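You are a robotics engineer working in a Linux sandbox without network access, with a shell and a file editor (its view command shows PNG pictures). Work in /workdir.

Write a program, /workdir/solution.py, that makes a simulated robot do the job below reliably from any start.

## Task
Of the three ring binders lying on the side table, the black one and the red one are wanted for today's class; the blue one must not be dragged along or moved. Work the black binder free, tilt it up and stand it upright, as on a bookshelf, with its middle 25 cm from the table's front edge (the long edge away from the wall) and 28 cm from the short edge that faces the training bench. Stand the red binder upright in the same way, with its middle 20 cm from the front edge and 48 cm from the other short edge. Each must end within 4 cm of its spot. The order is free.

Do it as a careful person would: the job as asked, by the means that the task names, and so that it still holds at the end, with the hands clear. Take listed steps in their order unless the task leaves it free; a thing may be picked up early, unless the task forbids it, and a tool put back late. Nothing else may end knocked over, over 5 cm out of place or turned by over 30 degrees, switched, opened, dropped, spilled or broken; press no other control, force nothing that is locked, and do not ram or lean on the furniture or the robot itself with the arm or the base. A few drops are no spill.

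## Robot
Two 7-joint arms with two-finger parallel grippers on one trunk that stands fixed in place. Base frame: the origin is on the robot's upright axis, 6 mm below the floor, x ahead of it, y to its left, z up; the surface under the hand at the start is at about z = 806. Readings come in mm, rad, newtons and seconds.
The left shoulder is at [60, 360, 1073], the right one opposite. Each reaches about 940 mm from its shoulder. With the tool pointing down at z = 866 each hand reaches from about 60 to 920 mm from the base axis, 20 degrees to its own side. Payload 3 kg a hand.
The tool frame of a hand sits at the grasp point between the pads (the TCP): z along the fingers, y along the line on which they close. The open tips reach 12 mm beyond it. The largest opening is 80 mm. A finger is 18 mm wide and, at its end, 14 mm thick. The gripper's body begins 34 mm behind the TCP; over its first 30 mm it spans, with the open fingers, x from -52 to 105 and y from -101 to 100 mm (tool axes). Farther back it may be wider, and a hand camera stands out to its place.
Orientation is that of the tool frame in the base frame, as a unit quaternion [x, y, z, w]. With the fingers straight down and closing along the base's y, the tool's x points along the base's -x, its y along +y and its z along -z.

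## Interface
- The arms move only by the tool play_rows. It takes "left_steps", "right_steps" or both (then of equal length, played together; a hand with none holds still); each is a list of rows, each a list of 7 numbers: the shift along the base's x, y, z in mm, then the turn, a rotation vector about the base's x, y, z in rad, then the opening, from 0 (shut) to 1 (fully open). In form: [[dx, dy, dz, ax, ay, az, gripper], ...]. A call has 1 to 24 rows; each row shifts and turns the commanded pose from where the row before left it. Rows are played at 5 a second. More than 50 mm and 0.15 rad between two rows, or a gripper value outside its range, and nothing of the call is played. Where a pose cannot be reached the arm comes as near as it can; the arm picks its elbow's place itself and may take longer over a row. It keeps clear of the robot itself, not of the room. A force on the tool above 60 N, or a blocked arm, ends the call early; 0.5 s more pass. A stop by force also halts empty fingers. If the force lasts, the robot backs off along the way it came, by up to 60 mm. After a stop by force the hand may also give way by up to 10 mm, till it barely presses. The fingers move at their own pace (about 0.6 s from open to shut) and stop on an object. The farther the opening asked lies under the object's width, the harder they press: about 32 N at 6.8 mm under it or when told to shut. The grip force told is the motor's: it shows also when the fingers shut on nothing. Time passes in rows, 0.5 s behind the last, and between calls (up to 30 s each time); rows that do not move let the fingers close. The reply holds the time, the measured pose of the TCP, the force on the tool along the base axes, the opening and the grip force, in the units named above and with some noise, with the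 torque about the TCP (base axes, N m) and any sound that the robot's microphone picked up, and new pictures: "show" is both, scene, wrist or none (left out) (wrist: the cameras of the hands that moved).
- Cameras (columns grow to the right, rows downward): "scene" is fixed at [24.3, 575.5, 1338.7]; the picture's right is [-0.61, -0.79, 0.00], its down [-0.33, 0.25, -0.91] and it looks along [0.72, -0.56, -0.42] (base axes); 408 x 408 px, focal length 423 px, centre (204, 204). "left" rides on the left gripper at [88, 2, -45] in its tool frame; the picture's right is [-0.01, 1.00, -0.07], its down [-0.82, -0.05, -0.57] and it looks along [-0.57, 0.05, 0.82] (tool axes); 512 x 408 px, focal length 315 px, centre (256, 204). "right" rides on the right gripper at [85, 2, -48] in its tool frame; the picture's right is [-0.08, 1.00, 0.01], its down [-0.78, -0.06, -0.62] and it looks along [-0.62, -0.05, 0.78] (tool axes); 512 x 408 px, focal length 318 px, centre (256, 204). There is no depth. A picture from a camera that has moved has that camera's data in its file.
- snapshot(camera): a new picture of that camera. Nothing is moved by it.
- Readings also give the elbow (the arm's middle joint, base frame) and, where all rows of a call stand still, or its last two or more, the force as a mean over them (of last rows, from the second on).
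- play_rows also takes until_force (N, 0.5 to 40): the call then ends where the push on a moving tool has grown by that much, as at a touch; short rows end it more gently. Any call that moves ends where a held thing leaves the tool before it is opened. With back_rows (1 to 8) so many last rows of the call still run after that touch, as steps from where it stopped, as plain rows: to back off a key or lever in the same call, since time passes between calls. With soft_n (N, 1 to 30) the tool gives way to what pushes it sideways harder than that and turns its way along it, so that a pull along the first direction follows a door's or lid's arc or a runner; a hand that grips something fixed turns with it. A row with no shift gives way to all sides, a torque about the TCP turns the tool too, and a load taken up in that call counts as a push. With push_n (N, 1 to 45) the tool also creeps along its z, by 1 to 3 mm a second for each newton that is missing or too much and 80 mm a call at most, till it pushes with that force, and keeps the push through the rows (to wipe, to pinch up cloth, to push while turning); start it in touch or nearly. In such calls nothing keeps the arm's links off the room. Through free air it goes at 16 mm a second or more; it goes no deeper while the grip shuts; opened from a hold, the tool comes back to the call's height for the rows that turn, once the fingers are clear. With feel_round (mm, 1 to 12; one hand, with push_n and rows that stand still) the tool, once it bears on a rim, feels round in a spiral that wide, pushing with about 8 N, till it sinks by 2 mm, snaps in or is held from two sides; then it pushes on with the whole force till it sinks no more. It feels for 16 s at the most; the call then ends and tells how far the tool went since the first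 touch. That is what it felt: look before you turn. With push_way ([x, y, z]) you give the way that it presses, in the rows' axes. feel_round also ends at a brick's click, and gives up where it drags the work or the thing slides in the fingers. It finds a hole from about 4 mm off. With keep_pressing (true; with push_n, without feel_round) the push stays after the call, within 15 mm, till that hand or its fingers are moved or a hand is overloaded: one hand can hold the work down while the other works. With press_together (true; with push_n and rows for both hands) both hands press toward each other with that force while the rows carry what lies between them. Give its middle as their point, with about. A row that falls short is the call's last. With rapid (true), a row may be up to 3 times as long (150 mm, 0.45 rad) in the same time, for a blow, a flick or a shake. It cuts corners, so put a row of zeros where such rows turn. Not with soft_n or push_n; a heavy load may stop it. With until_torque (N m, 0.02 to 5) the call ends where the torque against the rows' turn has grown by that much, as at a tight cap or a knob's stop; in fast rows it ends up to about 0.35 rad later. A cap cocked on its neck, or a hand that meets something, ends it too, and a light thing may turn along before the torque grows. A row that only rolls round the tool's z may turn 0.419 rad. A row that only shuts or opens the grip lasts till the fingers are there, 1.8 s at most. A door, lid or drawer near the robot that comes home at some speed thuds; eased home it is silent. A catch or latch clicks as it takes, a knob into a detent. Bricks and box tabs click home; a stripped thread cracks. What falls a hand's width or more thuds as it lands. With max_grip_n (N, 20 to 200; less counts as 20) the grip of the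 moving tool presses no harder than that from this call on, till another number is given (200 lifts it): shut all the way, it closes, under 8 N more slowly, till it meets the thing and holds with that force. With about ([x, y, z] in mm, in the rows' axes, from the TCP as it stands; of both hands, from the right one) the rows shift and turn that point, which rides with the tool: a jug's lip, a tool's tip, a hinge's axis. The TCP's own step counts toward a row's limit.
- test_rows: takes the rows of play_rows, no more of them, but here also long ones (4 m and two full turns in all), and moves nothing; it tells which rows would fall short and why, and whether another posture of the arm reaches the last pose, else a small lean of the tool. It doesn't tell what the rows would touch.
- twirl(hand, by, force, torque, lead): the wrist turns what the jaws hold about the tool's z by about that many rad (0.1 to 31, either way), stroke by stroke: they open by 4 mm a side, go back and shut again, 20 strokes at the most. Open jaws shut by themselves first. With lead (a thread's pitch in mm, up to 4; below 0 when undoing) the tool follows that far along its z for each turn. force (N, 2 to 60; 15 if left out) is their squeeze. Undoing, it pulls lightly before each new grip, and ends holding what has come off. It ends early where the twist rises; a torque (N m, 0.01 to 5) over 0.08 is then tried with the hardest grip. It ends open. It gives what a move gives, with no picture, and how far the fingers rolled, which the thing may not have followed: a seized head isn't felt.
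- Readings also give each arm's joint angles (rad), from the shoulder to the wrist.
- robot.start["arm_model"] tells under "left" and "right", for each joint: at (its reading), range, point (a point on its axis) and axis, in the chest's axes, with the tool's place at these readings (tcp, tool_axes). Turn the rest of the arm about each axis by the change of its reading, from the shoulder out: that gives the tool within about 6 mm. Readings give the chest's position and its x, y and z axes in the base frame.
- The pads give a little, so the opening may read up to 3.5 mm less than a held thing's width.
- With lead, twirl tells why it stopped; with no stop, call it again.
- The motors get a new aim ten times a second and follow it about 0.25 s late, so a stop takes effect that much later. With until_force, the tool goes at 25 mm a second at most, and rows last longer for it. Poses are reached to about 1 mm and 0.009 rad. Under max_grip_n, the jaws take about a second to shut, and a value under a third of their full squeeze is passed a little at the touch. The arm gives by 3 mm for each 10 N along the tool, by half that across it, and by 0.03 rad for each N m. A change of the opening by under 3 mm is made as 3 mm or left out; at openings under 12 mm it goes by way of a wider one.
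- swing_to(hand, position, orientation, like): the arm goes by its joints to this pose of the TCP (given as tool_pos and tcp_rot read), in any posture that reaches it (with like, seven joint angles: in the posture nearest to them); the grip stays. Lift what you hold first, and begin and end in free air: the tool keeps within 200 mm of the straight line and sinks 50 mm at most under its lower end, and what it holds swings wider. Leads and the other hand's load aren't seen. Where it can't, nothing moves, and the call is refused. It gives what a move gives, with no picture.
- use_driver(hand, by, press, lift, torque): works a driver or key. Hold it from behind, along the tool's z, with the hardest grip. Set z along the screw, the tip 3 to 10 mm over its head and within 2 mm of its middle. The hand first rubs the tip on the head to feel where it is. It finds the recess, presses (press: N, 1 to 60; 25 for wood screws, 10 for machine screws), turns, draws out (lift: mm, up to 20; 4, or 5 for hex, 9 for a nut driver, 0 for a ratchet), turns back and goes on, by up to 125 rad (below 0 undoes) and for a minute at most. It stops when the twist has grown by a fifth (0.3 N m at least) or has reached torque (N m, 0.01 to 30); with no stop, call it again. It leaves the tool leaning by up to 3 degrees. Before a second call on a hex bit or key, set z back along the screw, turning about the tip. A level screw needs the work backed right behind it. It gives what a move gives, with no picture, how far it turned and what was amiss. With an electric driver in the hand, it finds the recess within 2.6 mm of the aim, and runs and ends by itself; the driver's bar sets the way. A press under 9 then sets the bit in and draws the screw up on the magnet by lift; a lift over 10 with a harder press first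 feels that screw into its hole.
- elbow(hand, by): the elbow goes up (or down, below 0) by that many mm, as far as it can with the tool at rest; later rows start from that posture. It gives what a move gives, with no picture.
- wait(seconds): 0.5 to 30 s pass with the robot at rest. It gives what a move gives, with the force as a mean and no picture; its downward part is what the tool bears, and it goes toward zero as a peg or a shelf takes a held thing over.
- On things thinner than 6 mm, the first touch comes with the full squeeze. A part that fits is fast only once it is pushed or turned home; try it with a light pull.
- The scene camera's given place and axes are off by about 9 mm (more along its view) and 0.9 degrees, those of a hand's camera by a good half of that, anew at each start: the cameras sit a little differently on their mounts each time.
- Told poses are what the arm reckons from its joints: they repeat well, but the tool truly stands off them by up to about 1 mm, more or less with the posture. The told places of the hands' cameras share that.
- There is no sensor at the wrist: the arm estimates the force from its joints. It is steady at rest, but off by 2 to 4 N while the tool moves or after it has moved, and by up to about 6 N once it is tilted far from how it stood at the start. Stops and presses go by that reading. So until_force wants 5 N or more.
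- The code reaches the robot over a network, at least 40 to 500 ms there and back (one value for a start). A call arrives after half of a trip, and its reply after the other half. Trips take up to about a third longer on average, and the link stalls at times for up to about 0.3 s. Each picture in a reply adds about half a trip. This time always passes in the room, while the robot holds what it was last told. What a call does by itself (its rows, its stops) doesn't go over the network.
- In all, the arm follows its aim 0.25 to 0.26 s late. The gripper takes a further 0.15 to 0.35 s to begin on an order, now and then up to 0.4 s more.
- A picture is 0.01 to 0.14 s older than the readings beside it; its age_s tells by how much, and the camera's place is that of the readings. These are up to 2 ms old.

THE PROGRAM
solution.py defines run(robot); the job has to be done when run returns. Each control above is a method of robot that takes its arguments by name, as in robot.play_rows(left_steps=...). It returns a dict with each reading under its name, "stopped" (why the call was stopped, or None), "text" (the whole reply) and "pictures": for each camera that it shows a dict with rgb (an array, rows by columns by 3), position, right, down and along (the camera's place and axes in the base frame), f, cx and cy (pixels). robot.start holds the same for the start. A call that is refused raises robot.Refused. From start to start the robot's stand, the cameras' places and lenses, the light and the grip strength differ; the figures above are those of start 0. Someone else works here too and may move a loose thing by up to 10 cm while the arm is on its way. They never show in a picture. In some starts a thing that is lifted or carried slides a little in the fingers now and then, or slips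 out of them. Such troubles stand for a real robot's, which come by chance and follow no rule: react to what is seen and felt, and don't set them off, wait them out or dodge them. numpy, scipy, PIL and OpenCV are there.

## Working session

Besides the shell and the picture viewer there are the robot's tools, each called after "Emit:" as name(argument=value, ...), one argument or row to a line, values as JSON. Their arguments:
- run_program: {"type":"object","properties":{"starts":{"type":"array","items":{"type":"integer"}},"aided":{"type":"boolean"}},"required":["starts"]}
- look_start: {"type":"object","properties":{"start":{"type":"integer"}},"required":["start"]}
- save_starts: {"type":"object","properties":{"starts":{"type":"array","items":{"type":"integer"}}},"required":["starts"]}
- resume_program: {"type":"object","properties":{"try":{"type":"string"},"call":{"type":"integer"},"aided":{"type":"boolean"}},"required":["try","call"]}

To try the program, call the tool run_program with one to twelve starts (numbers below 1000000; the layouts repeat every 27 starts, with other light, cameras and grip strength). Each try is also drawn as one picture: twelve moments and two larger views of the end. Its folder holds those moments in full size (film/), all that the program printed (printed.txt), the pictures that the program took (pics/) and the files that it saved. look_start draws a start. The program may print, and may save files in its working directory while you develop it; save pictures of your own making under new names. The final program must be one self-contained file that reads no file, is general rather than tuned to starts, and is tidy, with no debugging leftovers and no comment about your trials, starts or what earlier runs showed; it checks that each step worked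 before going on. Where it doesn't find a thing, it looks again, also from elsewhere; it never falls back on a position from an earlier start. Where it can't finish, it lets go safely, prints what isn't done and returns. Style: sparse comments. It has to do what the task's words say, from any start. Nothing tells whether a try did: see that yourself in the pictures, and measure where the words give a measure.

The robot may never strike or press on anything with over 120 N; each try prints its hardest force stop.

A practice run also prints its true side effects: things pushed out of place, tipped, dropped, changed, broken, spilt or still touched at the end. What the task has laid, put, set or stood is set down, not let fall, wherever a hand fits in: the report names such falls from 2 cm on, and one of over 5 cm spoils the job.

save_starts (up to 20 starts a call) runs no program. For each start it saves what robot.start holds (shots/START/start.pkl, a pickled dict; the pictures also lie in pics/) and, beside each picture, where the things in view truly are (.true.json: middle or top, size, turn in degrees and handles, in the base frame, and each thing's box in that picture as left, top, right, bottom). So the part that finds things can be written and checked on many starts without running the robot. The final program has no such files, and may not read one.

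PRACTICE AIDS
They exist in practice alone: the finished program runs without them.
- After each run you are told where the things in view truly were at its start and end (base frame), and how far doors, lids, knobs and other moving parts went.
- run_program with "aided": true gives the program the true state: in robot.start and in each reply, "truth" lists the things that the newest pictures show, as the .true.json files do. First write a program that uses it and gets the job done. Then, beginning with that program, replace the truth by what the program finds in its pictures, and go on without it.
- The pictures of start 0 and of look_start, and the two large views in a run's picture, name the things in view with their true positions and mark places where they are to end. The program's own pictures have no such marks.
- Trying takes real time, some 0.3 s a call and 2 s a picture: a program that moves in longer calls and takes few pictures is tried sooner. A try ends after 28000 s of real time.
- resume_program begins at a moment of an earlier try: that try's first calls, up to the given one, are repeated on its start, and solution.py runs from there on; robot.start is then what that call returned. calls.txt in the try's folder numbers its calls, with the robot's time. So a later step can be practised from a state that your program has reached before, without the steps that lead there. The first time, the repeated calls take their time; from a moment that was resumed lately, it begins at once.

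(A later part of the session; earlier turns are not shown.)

```bash
cd /workdir/dev && wc -l p0_head.py p1_arm.py p2_see.py p3_job.py && cat p0_head.py p2_see.py
```

```text
  156 p0_head.py
  211 p1_arm.py
  408 p2_see.py
  406 p3_job.py
 1181 total
"""Stands the black and the red ring binder upright on their spots of the side table."""
from dataclasses import dataclass, replace
from itertools import product

import cv2
import numpy as np
from scipy import ndimage
from scipy.optimize import least_squares
from scipy.spatial.transform import Rotation

X, Y, Z = np.eye(3)
DOWN = np.diag([-1.0, 1.0, -1.0])
SIDE = {"left": 1, "right": -1}

# Per binder: the table's end that it is measured from, mm from the front edge, mm from that end.
# The training bench stands beyond the table's right end.
SPOTS = {"black": ("right", 250.0, 280.0), "red": ("left", 200.0, 480.0)}

OPENING = 80.0
TIP = 12.0
TAPER = 0.15
REACH = 706.0


class Setback(Exception):
    """A step did not turn out as planned."""


def rot(vector):
    angle = np.linalg.norm(vector)
    if angle < 1e-12:
        return np.eye(3)
    x, y, z = np.asarray(vector) / angle
    k = np.array([[0, -z, y], [z, 0, -x], [-y, x, 0]])
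    return np.eye(3) + np.sin(angle) * k + (1 - np.cos(angle)) * k @ k


def rotvec(matrix):
    return Rotation.from_matrix(matrix).as_rotvec()


def unit(vector):
    return vector / np.linalg.norm(vector)


def level(vector):
    return vector * [1, 1, 0]


def turn_onto(a, b):
    axis = np.cross(a, b)
    size = np.linalg.norm(axis)
    return rot(axis / max(size, 1e-12) * np.arctan2(size, a @ b))


def blend(a, b, part):
    return rot(rotvec(b @ a.T) * part) @ a


def upright(spine):
    return np.column_stack([-Z, spine, np.cross(-Z, spine)])


CORNERS = np.array([[i, j, k] for i in (-0.5, 0.5) for j in (-0.5, 0.5) for k in (-0.5, 0.5)])
CORNERS[[0, 4], 2] += TAPER


@dataclass
class Binder:
    """A wedge. Its axes point to its foot, to its spine and out of its front cover."""
    centre: np.ndarray
    axes: np.ndarray
    size: np.ndarray

    def at(self, parts):
        return self.centre + (np.asarray(parts) * self.size) @ self.axes.T

    @property
    def corners(self):
        return self.at(CORNERS)

    @property
    def top(self):
        return self.corners[:, 2].max()

    @property
    def bottom(self):
        return self.corners[:, 2].min()

    @property
    def standing(self):
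        return self.axes[2, 0] < -0.98

    @property
    def lying(self):
        return abs(self.axes[2, 2]) > 0.9

    def on_cover(self, along, across=0.0):
        """A point of the cover that faces up."""
        return self.at([along, across, 0.5 if self.axes[2, 2] > 0 else TAPER * (0.5 - across) - 0.5])

    @property
    def cover_normal(self):
        normal = np.cross(self.axes[:, 0], self.on_cover(0, 0.5) - self.on_cover(0))
        return unit(normal * np.sign(normal[2]))

    def moved(self, shift):
        return replace(self, centre=self.centre + shift)

    def turned(self, turn, about):
        return replace(self, centre=about + turn @ (self.centre - about), axes=turn @ self.axes)

    def apart(self, other):
        return np.linalg.norm(self.corners[:, None] - other.corners, axis=2).min(1).mean()

    def distance(self, points):
        """Negative inside."""
        outside = np.abs((points - self.centre) @ self.axes) - self.size / 2
        return np.linalg.norm(np.maximum(outside, 0), axis=-1) + np.minimum(outside.max(-1), 0)


@dataclass
class Table:
    height: float
    yaw: float
    front: float
    right: float
    left: float

    @property
    def inward(self):
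        return rot(Z * self.yaw)[:, 0]

    @property
    def along(self):
        return rot(Z * self.yaw)[:, 1]

    def point(self, depth, along):
        return self.inward * (self.front + depth) + self.along * along + Z * self.height

    def at(self, places):
        """Points given as depth in mm and share of the way from the right end to the left."""
        places = np.asarray(places, float)
        return self.point(places[..., :1], self.right + places[..., 1:] * (self.left - self.right))

    def depth(self, points):
        return points @ self.inward - self.front

    def margin(self, points):
        """How far inside the front edge and the right end the points are."""
        return np.minimum(self.depth(points), points @ self.along - self.right)

    def spot(self, name):
        end, depth, offset = SPOTS[name]
        return self.point(depth, getattr(self, end) - SIDE[end] * offset)


COLOURS = ("black", "red", "blue")
A4_BINDER = np.array([318.0, 285.0, 78.0])
SIZE_SPREAD = np.array([12.0, 12.0, 3.5])
TABLE_HEIGHT_GUESS = 800.0
LIKELY, CLEAR, SURE = 0.48, 0.62, 0.76
LYING, STANDING = np.eye(3), upright(Y)

# Top end, foot, open edge, spine, back cover, front cover; corners anticlockwise from outside.
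FACES = np.array([[0, 1, 3, 2], [4, 6, 7, 5], [0, 4, 5, 1], [2, 3, 7, 6], [0, 2, 6, 4], [1, 5, 7, 3]])
SPINE, COVERS = 3, (4, 5)
FACE_OF = {(face[k - 1], face[k]): index for index, face in enumerate(FACES) for k in range(4)}
EDGES = [(a, b, face, FACE_OF[b, a]) for (a, b), face in FACE_OF.items() if a < b]


def ramp(value, zero, one):
    return np.clip((value - zero) / (one - zero), 0, 1)


def sample(image, pixels):
    columns = np.clip(np.rint(pixels[..., 0]), 0, image.shape[1] - 1).astype(int)
    rows = np.clip(np.rint(pixels[..., 1]), 0, image.shape[0] - 1).astype(int)
    return image[rows, columns]


def profile(image, pixels):
    return cv2.remap(image, pixels.astype(np.float32), None, cv2.INTER_LINEAR, borderMode=cv2.BORDER_REPLICATE)


def facing(corners, eye):
    a, b, c = (corners[..., FACES[:, k], :] for k in range(3))
    return np.sum(np.cross(b - a, c - a) * (eye - a), axis=-1) > 0


def meets(box, points, rays):
    start, rays = (points - box.centre) @ box.axes, rays @ box.axes + 1e-9
    low, high = (-box.size / 2 - start) / rays, (box.size / 2 - start) / rays
    return np.maximum(np.minimum(low, high).max(1), 0.025) < np.minimum(np.maximum(low, high).min(1), 1)


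def screened(points, eye, binders):
    hidden = np.zeros(len(points), bool)
    for binder in binders:
        hidden |= meets(binder, points, eye - points)
    return hidden


class View:
    """A picture, white-balanced and sorted by the binders' colours, with the robot masked out."""

    def __init__(self, camera, picture, mounts, spheres):
        self.camera, self.mounts = camera, mounts
        self.told_eye = np.array(picture["position"], float)
        self.told_axes = np.column_stack([picture["right"], picture["down"], picture["along"]])
        self.focal, self.middle = picture["f"], np.array([picture["cx"], picture["cy"]]) - 0.5
        rgb = cv2.GaussianBlur(np.asarray(picture["rgb"], np.float32), (0, 0), 0.8)
        self.extent = np.array(rgb.shape[1::-1])
        self.free = self.unmasked(spheres)

        pixels = rgb[self.free if self.free.any() else ~self.free][::7]
        shade = pixels.min(1)
        low, high = np.percentile(shade, [60, 92])
        self.rgb = rgb / np.maximum(np.median(pixels[(shade >= low) & (shade <= high)], axis=0), 1)
        r, g, b = np.moveaxis(self.rgb, 2, 0)
        red = ramp((r - np.maximum(g, (g + b) / 2)) / (np.minimum(r, 0.9) + 0.12), 0.22, 0.36)
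        blue = ramp((b - np.maximum(r, (r + g) / 2)) / (np.minimum(b, 0.9) + 0.12), 0.2, 0.32)
        black = ramp(self.rgb.max(2), 0.56, 0.42) * (1 - red) * (1 - blue)
        self.colour = {"black": black, "red": red, "blue": blue}
        self.vivid = np.maximum(red, blue)
        self.bare = ndimage.minimum_filter((self.vivid < 0.6) & (self.rgb.max(2) > 0.38) & self.free, 9)

    def unmasked(self, spheres):
        grid = np.stack(np.meshgrid(*(np.arange(1.5, size, 4) for size in self.extent)), axis=-1)
        rays = np.dstack([(grid - self.middle) / self.focal, np.ones(grid.shape[:2])]) @ self.told_axes.T
        rays /= np.linalg.norm(rays, axis=2, keepdims=True)
        offsets = spheres[:, :3] - self.told_eye
        tangent = np.sum(offsets ** 2, axis=1) - spheres[:, 3] ** 2
        hit = (rays @ offsets[tangent > 0].T > np.sqrt(tangent[tangent > 0])).any(2)
        return cv2.resize(hit.astype(np.uint8), tuple(self.extent.tolist()), interpolation=cv2.INTER_NEAREST) == 0

    @property
    def eye(self):
        return self.told_eye + self.told_axes @ self.mounts[self.camera][:3]

    def project(self, points):
        local = (points - self.eye) @ (self.told_axes @ rot(self.mounts[self.camera][3:]))
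        depth = np.maximum(local[..., 2], 20)
        return local[..., :2] / depth[..., None] * self.focal + self.middle, depth

    def shows(self, pixels):
        return ((pixels > 1) & (pixels < self.extent - 2)).all(-1) & sample(self.free, pixels)

    def row_sums(self, name):
        """Running sums of the evidence for a binder, for faces with paper or a label and for covers."""
        own, grey = self.colour[name], (0.7, 0.95) if name == "black" else (0.45, 0.85)
        plain = (1 - self.vivid) * ramp(self.rgb.max(2), *grey)
        other = sum(self.colour[n] for n in ("red", "blue") if n != name)
        maps = [own - 0.15 * plain - 0.5 * other, own - plain - 0.6 * other]
        return [np.cumsum(np.pad((m * self.free)[1:-1, 1:-1], 1), axis=1) for m in maps]

    def evidence(self, sums, corners):
        """The evidence inside the outline of each candidate wedge, by Green's theorem."""
        pixels, depth = self.project(corners)
        front = facing(corners, self.eye)
        steps = ((np.arange(10) + 0.5) / 10)[:, None]
        total = np.zeros(len(corners))
        for a, b, left, right in EDGES:
            run = pixels[:, b] - pixels[:, a] + 1e-6
            ends = np.sort(np.clip(([0, self.extent[1] - 1] - pixels[:, a, 1:]) / run[:, 1:], 0, 1), axis=1)
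            start, run = pixels[:, a] + run * ends[:, :1], run * (ends[:, 1:] - ends[:, :1])
            along = start[:, None] + run[:, None] * steps
            for face, sign in ((left, -1), (right, 1)):
                seen = front[:, face]
                total[seen] += sign * run[seen, 1] * sample(sums[face in COVERS], along[seen]).mean(1)
        return total * (depth.min(1) > 40) * (500 / self.focal) ** 2

    def find_edge(self, points, direction, inside, reach, name=None):
        """Seeks a colour step across a model edge. Gives which points have one, its pixel and its normal."""
        pixels, depth = self.project(points)
        tangent = self.project(points + unit(direction))[0] - pixels
        normal = tangent[:, ::-1] * [1, -1] / (np.linalg.norm(tangent, axis=1, keepdims=True) + 1e-9)
        normal *= np.sign(np.sum(normal * (pixels - self.project(inside)[0]), axis=1, keepdims=True))
        width = np.clip(reach * self.focal / np.median(depth), 3, 30)
        offsets = np.arange(-width - 3, width + 3.1, 0.5)
        line = pixels[:, None] + normal[:, None] * offsets[:, None]
        rgb = profile(self.rgb, line)
        strength = ndimage.gaussian_filter1d(np.linalg.norm(rgb[:, 8:-4] - rgb[:, 4:-8], axis=2), 1, axis=1)
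        score = strength * (strength >= ndimage.maximum_filter1d(strength, 5, axis=1))
        score[:, [0, -1]] = 0
        if name:
            own, beyond = (profile(self.colour[name], line + normal[:, None] * k) for k in (0, 2))
            leaving = own[:, :-12] - np.minimum(own, beyond)[:, 12:]
            if name == "black":
                # Gloss can turn it grey; it still stays darker than the table, and colourless.
                vivid, light = profile(self.vivid, line), rgb.sum(2)
                darker = ramp(light[:, 12:] / (light[:, :-12] + 0.3), 1.05, 1.25)
                leaving = np.maximum(leaving, 0.45 * (np.maximum(darker, vivid[:, 12:]) - vivid[:, :-12]))
            score *= ramp(leaving, 0.15, 0.6)
        score *= np.exp(-0.7 * (offsets[6:-6] / width) ** 2)
        found = (score.max(1) > 0.03) & self.shows(line).all(1)
        # Light bleeds into the dark binders by most of a pixel.
        target = pixels + normal * (offsets[6:-6][score.argmax(1), None] + (0.7 if name else 0))
        return found, target[found], normal[found]


def table_marks(view, table, reach):
    """Edge measurements of the table's front edge and ends, as (view, model points, pixels, normals)."""
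    marks = []
    parts, depths = np.linspace(0.01, 0.99, 70), np.linspace(15, 300, 16)
    edges = [(np.c_[0 * parts, parts], table.along)] + [(np.c_[depths, 0 * depths + k], table.inward) for k in (0, 1)]
    for places, direction in edges:
        places = places[sample(view.bare, view.project(table.at(places))[0])]
        if len(places):
            found, pixels, normals = view.find_edge(table.at(places), direction, table.at([200, 0.5]), reach)
            marks.append((view, places[found], pixels, normals))
    return marks


def binder_marks(view, name, binder, others, reach):
    """Edge measurements of a binder's outline and covers, and how many were sought."""
    corners, marks, sought = binder.corners, [], 0
    front = facing(corners, view.eye)
    for a, b, *faces in EDGES:
        seen = [face for face in faces if front[face]]
        if not seen or max(faces) < SPINE or (len(seen) == 2 and SPINE in faces and max(faces) > SPINE):
            continue
        count = int(np.linalg.norm(corners[b] - corners[a]) / 18)
        parts = CORNERS[a] + (CORNERS[b] - CORNERS[a]) * ((np.arange(count) + 0.5) / count)[:, None]
        points = binder.at(parts)
        parts = parts[view.shows(view.project(points)[0]) & ~screened(points, view.eye, others)]
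        if len(parts):
            inside = corners[FACES[max(seen)]].mean(0)
            found, pixels, normals = view.find_edge(binder.at(parts), corners[b] - corners[a], inside, reach, name)
            marks.append((view, parts[found], pixels, normals))
            sought += len(parts)
    return marks, sought


def likeness(views, binder, others):
    """How well the paper block and the label show on the four sides where this pose has them."""
    lengthwise, through = np.array(list(product(np.linspace(-0.45, 0.45, 25), np.linspace(-0.33, 0.33, 6)))).T
    paper = np.where(through > 0, 1, 0.3)
    patterns = [paper * (lengthwise < 0.27)] * 2 + [paper, np.abs(lengthwise + 0.11) < 0.25]
    total = 0.0
    for view in views:
        for face in np.flatnonzero(facing(binder.corners, view.eye)[:4]):
            parts = np.c_[lengthwise, lengthwise, through]
            parts[:, face // 2] = face % 2 - 0.5
            points = binder.at(parts)
            pixels = view.project(points)[0]
            seen = view.shows(pixels) & ~screened(points, view.eye, others)
            if seen.sum() > 20:
                light = sample(view.rgb, pixels[seen]).min(1)
                low, high = np.percentile(light, [20, 85])
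                slant = abs(unit(view.eye - points.mean(0)) @ binder.axes[:, face // 2])
                total -= slant * np.sum((ramp(light, low, max(high, low + 0.12)) - patterns[face][seen]) ** 2)
    return total


def search_binder(views, name, size, table, before):
    """Lying and standing poses whose outline covers the binder's colour in all views, the best first."""
    sums = [view.row_sums(name) for view in views]

    def axes_of(poses, base):
        turn = Rotation.from_rotvec(poses[:, 5:6] * Z) * Rotation.from_rotvec(poses[:, 3:6] * [1, 1, 0])
        return turn.as_matrix() @ base

    def rate(poses, base):
        corners = poses[:, None, :3] + (CORNERS * size) @ axes_of(poses, base).transpose(0, 2, 1)
        areas = np.array([view.evidence(s, corners) for view, s in zip(views, sums)])
        return np.sum(areas / np.sqrt(np.abs(areas) + 3e4), axis=0) - 100 * np.sum(poses[:, 3:5] ** 2, axis=1)

    places = np.array([table.point(depth, along) for depth in np.arange(10, 420, 40)
                       for along in np.arange(table.right, table.left, 40)])
    if before is not None:
        places = places[np.argsort(np.linalg.norm(places - before.centre, axis=1))[:len(places) // 2]]
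    seeds = []
    for base, layer in product((LYING, STANDING), (0, 0.95)):
        middle = Z * (np.abs(base[2]) @ size * 0.49 + layer * size[2] - 3)
        poses = np.vstack([np.c_[places + middle, np.tile([0, 0, yaw], (len(places), 1))]
                           for yaw in table.yaw + np.arange(8) * np.pi / 8])
        scores = rate(poses, base)
        for _ in range(5):
            seed = poses[scores.argmax()]
            seeds.append((scores.max(), seed, base, layer))
            apart = np.hypot(np.linalg.norm(poses[:, :3] - seed[:3], axis=1), 260 * np.sin(poses[:, 5] - seed[5]))
            scores[apart < 220] = -np.inf

    random = np.random.default_rng(0)
    results = []
    for _, best, base, layer in sorted(seeds, key=lambda seed: -seed[0])[:14]:
        spread = np.array([20, 20, 3 + 4 * layer, 0.01 + 0.03 * layer, 0.005 + 0.02 * layer, 0.13])
        for _ in range(10):
            trials = best + random.normal(size=(120, 6)) * spread
            best, spread = trials[np.argsort(rate(trials, base))[-10:]].mean(0), spread * 0.8
        results.append((rate(best[None], base)[0], Binder(best[:3], axes_of(best[None], base)[0], size)))
    return [binder for _, binder in sorted(results, key=lambda result: -result[0])]


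def search_table(views):
    """The table's front edge and ends, or None. An end must show at one place in all views of its hand."""
    # Table and floor can be equally light, so hue is stressed.
    tinted = {view: cv2.GaussianBlur(3.5 * view.rgb - 2.5 * view.rgb.mean(2, keepdims=True), (0, 0), 1.2)
              for view in views}

    def contrast(view, points, across, anywhere=False):
        pixels = [view.project(points + across * offset)[0] for offset in (-12, -4, 4, 12)]
        seen = np.all([view.shows(p) & (sample(view.bare, p) | anywhere) for p in pixels[::3]], axis=0)
        a, b, c, d = (ndimage.uniform_filter1d(sample(tinted[view], p), 3, axis=-2) for p in pixels)
        step = np.minimum(np.linalg.norm(c - b, axis=-1), np.linalg.norm(d - a, axis=-1))
        return seen * step ** 2 / (step ** 2 + 0.08 ** 2)

    fronts, alongs = np.arange(400, 780, 3.0), np.arange(-1100, 1300, 3.0)
    lines = []
    for yaw in np.radians(np.arange(-15, 15.1, 0.5)):
        inward, along = rot(Z * yaw).T[:2]
        points = fronts[:, None, None] * inward + alongs[::8, None] * along + Z * TABLE_HEIGHT_GUESS
        total = sum(np.sqrt(contrast(view, points, inward).sum(1)) for view in views)
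        lines.append((total.max(), yaw, fronts[total.argmax()]))
    _, yaw, front = max(lines)
    table = Table(TABLE_HEIGHT_GUESS, yaw, front, 0.0, 0.0)

    def end_scores(view, sign):
        edge, depths = table.point(0, alongs[:, None]), np.arange(15, 300, 8)[:, None]
        rim = np.max([contrast(view, edge + table.inward * off, table.inward) for off in (-8, -4, 0, 4, 8)], axis=0)
        rim = ndimage.uniform_filter1d(rim, 35)
        side = contrast(view, edge[:, None] + depths * table.inward, table.along, anywhere=True).mean(1)
        even = ramp(np.roll(ndimage.uniform_filter1d(side, 35), 24 * sign), 0.7, 0.1)
        corner = np.maximum(np.roll(rim, 20 * sign) - 0.3 * np.roll(rim, -20 * sign), 0)
        return ndimage.gaussian_filter1d(side ** 2 * even * corner * (alongs * sign > 250), 1.5)

    for end, sign in SIDE.items():
        score = np.min([end_scores(view, sign) for view in views if view.camera == end], axis=0)
        place = alongs[score.argmax()]
        if score.max() < 0.015 + 2 * score[np.abs(alongs - place) > 25].max():
            return None
        setattr(table, end, place)
    return table


class World:
    """What is known of the table and the binders, and how the cameras truly sit on their mounts."""

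    def __init__(self):
        self.mounts = {camera: np.zeros(6) for camera in ("left", "right", "scene")}
        self.size = A4_BINDER
        self.table = None
        self.binders = {}

    def others(self, name):
        return [binder for other, binder in self.binders.items() if other != name]

    def survey(self, views):
        """Finds the binders and calibrates on them; tells whether all were found."""
        self.size, self.binders = A4_BINDER, {}
        for name in COLOURS:
            if not self.locate(views, name):
                return False
            for reach in (14, 9, 6):
                self.fit(views, list(self.binders), reach, resize=True, calibrate=True)
        return True

    def locate(self, views, name, enough=LIKELY):
        """Seeks a binder afresh; tells whether it was found."""
        before, size, first = self.binders.pop(name, None), self.size, not self.binders

        def refined(binder, reaches):
            self.binders[name], self.size = binder, binder.size
            for reach in reaches[:-1]:
                self.orient(views, name, size, before, roughly=reach > 10)
                self.fit(views, [name], reach, resize=first)
            stayed = before is not None and before.apart(self.binders[name]) < 15
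            return self.agreement(views, name, reaches[-1]) + 0.06 * stayed, self.binders[name]

        def ranked(binders, *reaches):
            return zip(*sorted((refined(binder, reaches) for binder in binders), key=lambda result: -result[0]))

        options = search_binder(views, name, size, self.table, before) + [before] * (before is not None)
        _, options = ranked(options, 20)
        crosswise = [binder.turned(rot(binder.axes[:, 2] * np.pi / 2), binder.centre) for binder in options[:2]]
        _, options = ranked([*options[:6], *(binder for binder in crosswise if binder.lying)], 26, 18, 12)
        scores, options = ranked(options[:3], 12, 9, 9 if first else 6)
        found = scores[0] > enough
        self.binders[name], self.size = (options[0], options[0].size) if found or not before else (before, size)
        return found

    def track(self, views, name):
        """Follows a binder from where it is thought to be; tells whether it is there."""
        before = self.binders[name]
        for reach in (20, 14, 9, 6):
            self.fit(views, [name], reach)
        if self.agreement(views, name, 5) > SURE:
            return True
        self.binders[name] = before
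        return False

    def has_moved(self, views, name, margin):
        """Tells whether a binder shows better by that margin somewhere else than where it is thought to be."""
        before, there = self.binders[name], self.agreement(views, name, 7)
        if there > SURE or not self.locate(views, name):
            return False
        shift, gain = before.apart(self.binders[name]), self.agreement(views, name, 7) - there
        self.binders[name] = before
        return shift > 9 and gain > margin

    def orient(self, views, name, size, before, roughly):
        """Picks, of the poses with much the same outline, the one that looks right."""
        binder, quarters = self.binders[name], (0, 2) if roughly else range(4)
        turns = [rot(Z * quarter * np.pi / 2) @ rot(X * flip) for quarter in quarters for flip in (0, np.pi)]

        def score(option):
            if max(option.axes[2, 0], abs(option.axes[2, 1])) > 0.72:
                return -np.inf
            as_before = 0 if before is None else 2 * np.trace(option.axes.T @ before.axes)
            return likeness(views, option, self.others(name)) - np.abs(option.size - size).sum() / 4 + as_before

        options = [Binder(binder.centre, binder.axes @ turn, np.abs(binder.size @ turn)) for turn in turns]
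        self.binders[name] = max(options, key=score)

    def agreement(self, views, name, reach):
        """The share of a binder's edges that show where they are thought to be."""
        found = sought = 0
        for view in views:
            marks, count = binder_marks(view, name, self.binders[name], self.others(name), reach)
            found, sought = found + sum(len(mark[1]) for mark in marks), sought + count
        return found / max(sought, 30)

    def fit(self, views, names, reach, resize=False, calibrate=False):
        """Moves binders onto the edges seen; to calibrate, also the table and the cameras' mounts."""
        binders, table, marks = dict(self.binders), self.table, []
        soles = {n: CORNERS[np.argsort(binders[n].corners[:, 2])[:4]] for n in names}
        grounded = [n for n in names if binders[n].at(soles[n])[:, 2].max() < table.height + 40]
        for view in views:
            far = calibrate and view.camera == "scene"
            found = {n: binder_marks(view, n, binders[n], self.others(n), reach * (1 + far))[0] for n in names}
            if calibrate and grounded and not far and table.depth(view.eye) > -150:
                found["table"] = table_marks(view, table, reach)
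            marks += [(name, view, *(np.vstack(part) for part in list(zip(*some))[1:]))
                      for name, some in found.items() if some]
        spread = {camera: np.repeat([3.5, 0.006], 3) * (2 if camera == "scene" else 1) for camera in self.mounts}
        cuts = np.cumsum([6 * len(names), 3 * resize, 18 * calibrate, calibrate])

        def residuals(x):
            changes, size, mounts, height, outline = np.split(x, cuts)
            if resize:
                self.size = A4_BINDER + size * SIZE_SPREAD
            if calibrate:
                for camera, mount in zip(self.mounts, mounts.reshape(-1, 6)):
                    self.mounts[camera] = mount * spread[camera]
                self.table = Table(TABLE_HEIGHT_GUESS + height[0] * 10, table.yaw + outline[0] / 500,
                                   *(outline[1:] + [table.front, table.right, table.left]))
            for name, change in zip(names, changes.reshape(-1, 6)):
                start = binders[name]
                self.binders[name] = Binder(start.centre + change[:3], rot(change[3:] / 200) @ start.axes, self.size)
            things = dict(self.binders, table=self.table)
            misses = np.concatenate([np.sum((view.project(things[name].at(parts))[0] - pixels) * normals, axis=1)
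                                     for name, view, parts, pixels, normals in marks] + [[0]])
            rests = [self.binders[n].at(soles[n])[:, 2] - self.table.height for n in grounded]
            rests = [rest if calibrate else rest - 0.85 * rest.mean() for rest in rests]
            scale = reach / 6
            robust = np.sign(misses) * scale * np.sqrt(np.log1p((misses / scale) ** 2))
            return np.concatenate([robust / 2, changes / 20, size, mounts, height, outline / 20, *rests])

        start = [np.zeros(6 * len(names))] + [(self.size - A4_BINDER) / SIZE_SPREAD] * resize
        if calibrate:
            start += [self.mounts[camera] / spread[camera] for camera in self.mounts]
            start += [[(table.height - TABLE_HEIGHT_GUESS) / 10, 0, 0, 0, 0]]
        residuals(least_squares(residuals, np.concatenate(start), max_nfev=12, x_scale=5).x)
```

```bash
cd /workdir/dev && cat p3_job.py
```

```text
# Viewpoints of the left camera: its place, what it looks at, the hand's turn. The right one mirrors them.
VIEWS = {
    "end": ((550, 590, 1300), (690, 640, 800), 0.0),
    "outer end": ((480, 680, 1400), (680, 760, 800), 0.2),
    "inner end": ((500, 480, 1420), (680, 640, 800), -0.2),
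    "flank": ((620, 520, 1250), (650, 80, 850), -1.2),
    "front": ((300, 170, 1220), (620, 60, 850), 0.0),
    "park": ((370, 470, 1330), (700, 170, 880), -0.5),
    "high": ((440, 190, 1420), (720, 200, 880), 0.0),
    "aside": ((520, 600, 1400), (750, 280, 880), -0.8),
}
MIRROR_Y = 50.0
SURVEYS = (("outer end", "end", "flank", "front"), ("inner end", "outer end", "aside", "high"),
           ("inner end", "end", "flank", "park"))

# Per way of taking a binder: the side of it that the camera is on (1: the spine's), the hand's lean toward
# the open edge, which adds reach once the spine faces the robot, and the arm's posture at a lying binder.
GRIPS = {
    "right": (-1, np.radians(15), [0.5, 0.3, 0.45, 2.4, -1.8, 1.5, 1.2]),
    "left": (1, np.radians(5), [0.6, 0.3, 0.3, 2.6, -2.3, 1.4, 1.6]),
    "from the end": (1, np.radians(5), [-0.9, 1.1, 0.2, 0.9, 0.6, 1.7, -0.7]),
}
GRIP_DEPTH = 21.0
HOOK_POSTURE = [0.2, 0.6, 0.0, 1.0, 0.0, 2.0, -2.4]
ENTRY_PITCH = np.radians(14)
TILT_FREE = np.radians(40)
CLEARANCE = 22.0
NEAR_ENOUGH, TOO_FAR = 22.0, 36.0


class Hold:
    """How a hand takes a binder by its top end, across the covers."""

    def __init__(self, binder, arm, toppled):
        camera_side, lean, self.posture = GRIPS["from the end" if toppled else arm.hand]
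        self.arm = arm
        self.upper = -1 if binder.axes[2, 2] < -0.5 else 1
        self.near = np.sign((arm.chain.shoulder - binder.centre) @ binder.axes)
        self.lead = self.near[2] if binder.standing else self.upper
        fingers, closing = np.array([np.cos(lean), -np.sin(lean), 0]), Z * camera_side * self.upper
        self.tool = np.column_stack([np.cross(closing, fingers), closing, fingers])
        self.end = binder.size * [-0.5, 0, TAPER / 4]
        self.width = binder.size[2] * (1 - TAPER / 2)

    def pose(self, binder, depth=GRIP_DEPTH):
        return binder.centre + binder.axes @ (self.end + X * depth), binder.axes @ self.tool

    def slanted(self, binder, depth, gap, pitch):
        """The pose with the leading fingertip that far in from the end and that far off its cover."""
        turn = rot(Y * pitch * self.lead)
        tip = self.end + X * depth + Z * self.lead * (self.width / 2 + gap)
        tcp = tip - turn @ (self.tool[:, 2] * TIP + Z * self.lead * OPENING / 2)
        return binder.centre + binder.axes @ tcp, binder.axes @ turn @ self.tool

    def entry(self, binder):
        """The jaws barely clear the covers, so one fingertip lands first and the other swings in."""
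        steps = ((-25, 7, ENTRY_PITCH), (10, 7, ENTRY_PITCH), (10, 0.5, ENTRY_PITCH), (10, 0.5, 0))
        poses = [self.slanted(binder, *step) for step in steps] + [self.pose(binder, 0), self.pose(binder)]
        return [self.arm.nearer(*pose, binder.axes[:, 1] * self.near[1] * 80) for pose in poses]


def tilted(binder, angle):
    """The binder with its top end raised about its foot."""
    upper = np.sign(binder.axes[2, 2])
    return binder.turned(rot(binder.axes[:, 1] * angle * upper), binder.at([0.5, 0, -0.45 * upper]))


def at_height(binder, bottom):
    return binder.moved(Z * (bottom - binder.bottom))


def between(a, b, part, turn_part):
    return replace(a, centre=a.centre + (b.centre - a.centre) * part, axes=blend(a.axes, b.axes, turn_part))


def room(binder, others):
    """The gap between a standing binder's foot and the nearest of the others."""
    outline = binder.at([[0.4, across, cover] for across in np.linspace(-0.5, 0.5, 30) for cover in (-0.45, 0.5)])
    return min(other.distance(outline).min() for other in others)


class Job:
    def __init__(self, robot):
        self.link = Link(robot)
        self.arms = {hand: Arm(self.link, hand) for hand in SIDE}
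        self.world = World()
        self.seen = set()
        self.alarms = 0
        self.turns = dict.fromkeys(SPOTS, 16)
        # How far off its spot each binder may be left; nothing counts before a hand has set it down.
        self.allowed = dict.fromkeys(SPOTS, 0.0)

    def other_arm(self, arm):
        return self.arms["left" if arm.hand == "right" else "right"]

    def pictures(self, *cameras):
        spheres = np.vstack([arm.spheres() for arm in self.arms.values()])
        return [View(camera, self.link.call("snapshot", camera=camera)["pictures"][camera], self.world.mounts, spheres)
                for camera in cameras]

    def view_pose(self, arm, view):
        eye, target, turn = VIEWS[view]
        eye, target = (np.multiply(point, [1, arm.side, 1]) + Y * MIRROR_Y for point in (eye, target))
        return arm.aimed(eye, target, rot(Z * turn * arm.side) @ DOWN)

    def look_from(self, view):
        for arm in self.arms.values():
            if not arm.is_at(*self.view_pose(arm, view)):
                arm.follow([self.view_pose(arm, view)], step=45)
        return self.pictures("left", "right")

    def park(self, arm):
        position, tool = self.view_pose(arm, "park")
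        if arm.is_at(position, tool):
            return
        clear = max([binder.top for binder in self.world.binders.values()] + [1050]) + 70
        if arm.position[2] < clear:
            arm.follow([arm.nearer(level(arm.position) + Z * clear, arm.tool)], step=25)
        try:
            arm.swing(position, tool, arm.chain.rest)
        except Setback:
            arm.follow([(position, tool)], step=25)
        if arm.opening < 1:
            arm.grip(1.0)

    def park_both(self):
        for arm in self.arms.values():
            self.park(arm)

    def survey(self):
        world = self.world
        for first, second, *others in SURVEYS:
            views = self.look_from(first) + self.look_from(second)
            world.table = search_table(views)
            if world.table is not None:
                for view in others:
                    views += self.look_from(view)
                self.park_both()
                if world.survey(views + self.pictures("scene")):
                    self.seen = set(COLOURS)
                    return
        raise Setback("the table's ends or the three binders were not found")

    def look_over(self, afresh=False):
        """Clears the hands away and finds the binders again; afresh, by a new search in all views."""
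        world, self.seen = self.world, set()
        self.park_both()
        views = self.pictures("scene")
        for view, enough in (("park", CLEAR), ("high", CLEAR), ("aside", LIKELY)):
            views += self.look_from(view)
            if afresh and view != "aside":
                continue
            for name in COLOURS:
                if name in self.seen or (not afresh and world.track(views, name)) or world.locate(views, name, enough):
                    self.seen.add(name)
            if self.seen >= set(SPOTS):
                break
        self.park_both()

    def confirm(self, name, arm):
        """Checks that nobody has moved the binder; alarms in a row need ever stronger evidence."""
        views = self.pictures("scene", self.other_arm(arm).hand)
        if self.world.has_moved(views, name, 0.13 * (1 + self.alarms)):
            self.alarms += 1
            raise Setback(f"the {name} binder has moved")

    def touch(self, name, arm, place):
        """Sets the shut fingers on a lying binder's cover, and corrects its height by that."""
        binder = self.world.binders[name]
        point, normal = binder.on_cover(*place), binder.cover_normal
        arm.opening = 0.0
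        arm.travel([(point + Z * 170, DOWN), (point + Z * 35, DOWN)], step=40)
        for _ in range(3):
            felt = arm.feel(point + Z * (TIP - 16) - arm.position)
            error = (arm.position - Z * TIP - point) @ normal
            if not felt or error < 10:
                break
        if not felt or abs(error) > 12:
            raise Setback(f"the {name} binder's cover was not felt where it was seen")
        self.world.binders[name] = binder.moved(normal * error)

    def drag(self, name, arm, place, shift):
        self.touch(name, arm, place)
        arm.play([[0] * 7] * 4 + [[*map(float, shift / 20), 0, 0, 0, 0]] * 20, push_n=22)
        arm.follow([(arm.position + Z * 40, DOWN)])

    def hangs_free(self, name, shift=0.0):
        """Tells whether a finger fits under a lying binder's top end."""
        binder, others = self.world.binders[name].moved(shift), self.world.others(name)
        finger = np.array([binder.at([-0.5, 0, 0]) + binder.axes @ [depth, aside, 0] - Z * (binder.size[2] / 2 + 15)
                           for depth in (0, GRIP_DEPTH + TIP) for aside in (-30, 0, 30)])
        return self.world.table.margin(finger).max() < -9 and all(other.distance(finger).min() > 9 for other in others)

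    def hook_pose(self, name):
        """An arm and its pose with the open fingers hanging behind the binder's far end, or None."""
        binder = self.world.binders[name]
        ahead, up = binder.axes[:, 0], binder.cover_normal
        frame = np.column_stack([ahead, np.cross(up, ahead), up])
        crowded = any(other.standing for other in self.world.others(name))
        for lean in np.radians(np.arange(10, 46, 3)):
            tool = frame @ rot(-Y * lean) @ rot(Z * np.pi) @ DOWN
            position = binder.on_cover(0.5) + ahead * (12 + 15 * np.tan(lean)) - up * 15 - tool @ [-9, 0, TIP]
            for hand in [SPOTS[name][0]] if crowded else SIDE:
                if all(self.arms[hand].chain.reaches(position + Z * lift, tool) for lift in (0, 35)):
                    return self.arms[hand], position, tool
        return None

    def work_free(self, name):
        """Draws a lying binder toward the robot till its top end hangs free."""
        outward = -self.world.table.inward
        needed = next((way for way in range(0, 400, 4) if self.hangs_free(name, outward * way)), None)
        if needed is None:
            raise Setback(f"the {name} binder lies too far back")
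        pull, hook = outward * (needed + 9), self.hook_pose(name)
        if hook:
            arm, position, tool = hook
            arm.swing(*arm.nearer(position + Z * 130 - X * 40, tool), HOOK_POSTURE)
            arm.go(position + Z * 35, tool, step=25)
            self.confirm(name, arm)
            if arm.feel(-Z * 35, force=10, step=2.5):
                arm.go(arm.position + Z * 4)
            arm.feel(pull + unit(pull) * 12, force=30, step=5)
            arm.follow([(arm.position - unit(pull) * 6, tool), (arm.position + Z * 45, tool)], step=15)
        else:
            self.drag(name, self.arms[SPOTS[name][0]], (-0.2, 0), pull)

    def toppled(self, name):
        """Tells whether a binder lies at the table's right end with its top end outward."""
        binder, table = self.world.binders[name], self.world.table
        near_end = binder.centre @ table.along < table.right + 220
        return binder.lying and near_end and binder.axes[:, 0] @ table.along > 0.5

    def retrieve(self, name):
        """Draws a toppled binder to the table's corner and nudges it round till it can be taken."""
        arm, table, binder = self.arms["right"], self.world.table, self.world.binders[name]
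        within_reach = arm.nearer(binder.on_cover(0) + Z * 170, DOWN, binder.axes[:, 1] * 110)[0]
        shift = level(table.point(75, table.right + 85) - within_reach)
        if self.hangs_free(name) and arm.chain.reaches(*Hold(binder, arm, True).pose(binder, -20)):
            self.stand(name)
        elif np.linalg.norm(shift) > 20:
            self.drag(name, arm, (level(within_reach - binder.centre) @ binder.axes / binder.size)[:2], shift)
        else:
            spine = level(binder.axes[:, 1])
            start, arm.opening = binder.on_cover(0.4, 0.5) + spine * 35 - Z * 12, 0.0
            arm.travel([(start + Z * 170, DOWN), (start + Z * 40, DOWN)], step=40)
            if not arm.feel(-Z * 40, force=10, step=2.5):
                arm.feel(-spine * 85, force=30, step=5)
            arm.follow([(arm.position + spine * 10, DOWN), (arm.position + spine * 10 + Z * 50, DOWN)])

    def approach(self, name, arm, hold):
        binder = self.world.binders[name]
        arm.opening = 1.0
        if binder.standing:
            poses = [arm.nearer(*hold.slanted(binder, -50, 7, ENTRY_PITCH))]
            arm.swing(*arm.nearer(*hold.slanted(binder, -100, 7, ENTRY_PITCH)), arm.chain.rest)
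        else:
            arm.travel([(arm.position + Z * 40, DOWN), (arm.position + Z * 220 - X * 90, DOWN)])
            poses = [hold.slanted(binder, -30, 60, np.radians(22))]
            arm.swing(*hold.slanted(binder, -5, 170, np.radians(32)), hold.posture)
        self.confirm(name, arm)
        arm.travel(poses + hold.entry(binder)[:1], step=25)
        self.confirm(name, arm)

    def take(self, name, arm, hold):
        poses = hold.entry(self.world.binders[name])[1:]
        if arm.follow(poses, step=5, turn=0.05, until_force=25) or not arm.is_at(*poses[-1]):
            raise Setback(f"the fingers did not get round the {name} binder")
        arm.grip(0.0)
        if abs(arm.reading("width") - hold.width) > 8:
            raise Setback(f"the fingers missed the {name} binder")
        self.confirm(name, arm)

    def goal(self, name, hold):
        """The binder on its spot, shifted a little if it would brush against another one."""
        table, others = self.world.table, self.world.others(name)
        binder = replace(self.world.binders[name], centre=table.spot(name), axes=upright(-table.inward * hold.upper))
        binder = at_height(binder, table.height)

        def cost(shift):
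            gap = room(binder.moved(table.along * shift), others)
            return max(0, 21 - gap) ** 2 + 20 * max(0, 8 - gap) ** 2 + shift ** 4 / 1000

        return binder.moved(table.along * min(range(-34, 35), key=cost))

    def route(self, name, arm, hold):
        """The binder's poses: tilted up on its foot, then carried upright to just above its spot."""
        table, binder, others = self.world.table, self.world.binders[name], self.world.others(name)
        goal = self.goal(name, hold)
        if self.toppled(name):
            goal = goal.moved(-table.inward * 120 - table.along * 20)

        def reachable(pose, bottom, most):
            pose = at_height(pose, bottom)
            position, tool = hold.pose(pose)
            return pose.moved(arm.nearer(position, tool, -table.inward * most)[0] - position)

        stood, away = binder, table.along * arm.side * 15
        if not binder.standing:
            stood = replace(tilted(binder, np.pi / 2), axes=upright(unit(level(binder.axes[:, 1]))))
            stood = stood.moved(away * 2 - table.inward * max(0, table.depth(stood.centre) - 140))
        carry = [between(stood, goal, part, min(1, 2 * part)) for part in np.linspace(0, 1, 13)]
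        height = CLEARANCE + max([table.height] + [
            other.top for other in others if min(room(at_height(pose, table.height), [other]) for pose in carry) < 10])
        if height > table.height + 200:
            raise Setback(f"the {name} binder's way is blocked")
        carry = [reachable(pose, height, 150) for pose in carry]
        hover = reachable(goal, table.height + CLEARANCE, 22)

        tilt = []
        if not binder.standing:
            lift = Z * max(height - tilted(binder, TILT_FREE).bottom - 8, 0)
            tilt = [tilted(binder, TILT_FREE * k).moved(lift * k ** 2 + away * k) for k in np.linspace(0, 1, 8)]
            tilt += [reachable(between(tilt[-1], carry[0], k, k), height, 60) for k in np.linspace(0, 1, 9)[1:-1]]
        return tilt, carry + [at_height(carry[-1], hover.bottom), hover]

    def stand(self, name):
        arm, table = self.arms[SPOTS[name][0]], self.world.table
        hold = Hold(self.world.binders[name], arm, self.toppled(name))
        if self.world.binders[name].lying:
            self.touch(name, arm, (0.03, 0))
        tilt, carry = self.route(name, arm, hold)
        self.approach(name, arm, hold)
        tare = arm.load
        try:
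            self.take(name, arm, hold)
            poses = [hold.pose(pose) for pose in tilt + carry]
            stopped = arm.follow(poses[:len(tilt) + 1], step=24) or arm.carry(poses[len(tilt) + 1:])
            reached = np.argmin([np.linalg.norm(position - arm.position) for position, _ in poses])
            binder = (tilt + carry)[reached].moved(arm.position - poses[reached][0])
            self.world.binders[name] = binder
            if stopped:
                arm.grip(0.0)
            if not arm.holding:
                raise Setback(f"the {name} binder slipped out")
            if binder.standing:
                tare = 0.0
                if arm.load > 1:
                    arm.feel(-Z * (binder.bottom - table.height + 25), force=9, step=2.5)
                self.world.binders[name] = at_height(binder, table.height)
                self.allowed[name] = np.clip(self.miss(name, carry[-1]) + 8, NEAR_ENOUGH, TOO_FAR)
            else:
                arm.follow(poses[reached::-1], step=20)
                self.world.binders[name] = tilt[0]
            if stopped:
                raise Setback(f"the {name} binder did not get all the way: {stopped}")
        finally:
            arm.release(tare)

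    def miss(self, name, binder):
        return np.linalg.norm(level(binder.centre - self.world.table.spot(name)))

    def placed(self, name, within):
        if name not in self.seen:
            return False
        binder = self.world.binders[name]
        on_table = binder.bottom < self.world.table.height + 15
        return binder.standing and on_table and self.miss(name, binder) < within

    def workable(self, name):
        if name not in self.seen:
            return False
        binder = self.world.binders[name]
        above = [binder.on_cover(along, across) + Z * 30 for along, across in product((-0.4, 0, 0.4), repeat=2)]
        if any(other.distance(np.array(above)).min() < 0 for other in self.world.others(name)):
            return False
        lengthwise = binder.lying and binder.axes[:, 0] @ self.world.table.inward > 0.6
        return binder.standing or lengthwise or self.toppled(name)

    def todo(self):
        return [name for name in SPOTS if self.turns[name] and not self.placed(name, self.allowed[name])]

    def next_binder(self):
        if self.todo() and not any(map(self.workable, self.todo())):
            self.look_over(afresh=True)
        return next(filter(self.workable, self.todo()), None)

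    def work(self):
        self.survey()
        while name := self.next_binder():
            self.turns[name] -= 1
            try:
                if self.toppled(name):
                    self.retrieve(name)
                elif self.world.binders[name].lying and not self.hangs_free(name):
                    self.work_free(name)
                else:
                    self.stand(name)
            except Setback as setback:
                print(f"Looking again: {setback}.")
                self.look_over(afresh=True)
            else:
                self.alarms = 0
                self.look_over()


def run(robot):
    job = Job(robot)
    try:
        job.work()
    except Setback as setback:
        print(f"Stopping: {setback}.")
    for name in SPOTS:
        print(f"The {name} binder stands on its spot." if job.placed(name, TOO_FAR)
              else f"Not done: the {name} binder is not seen standing on its spot.")
```

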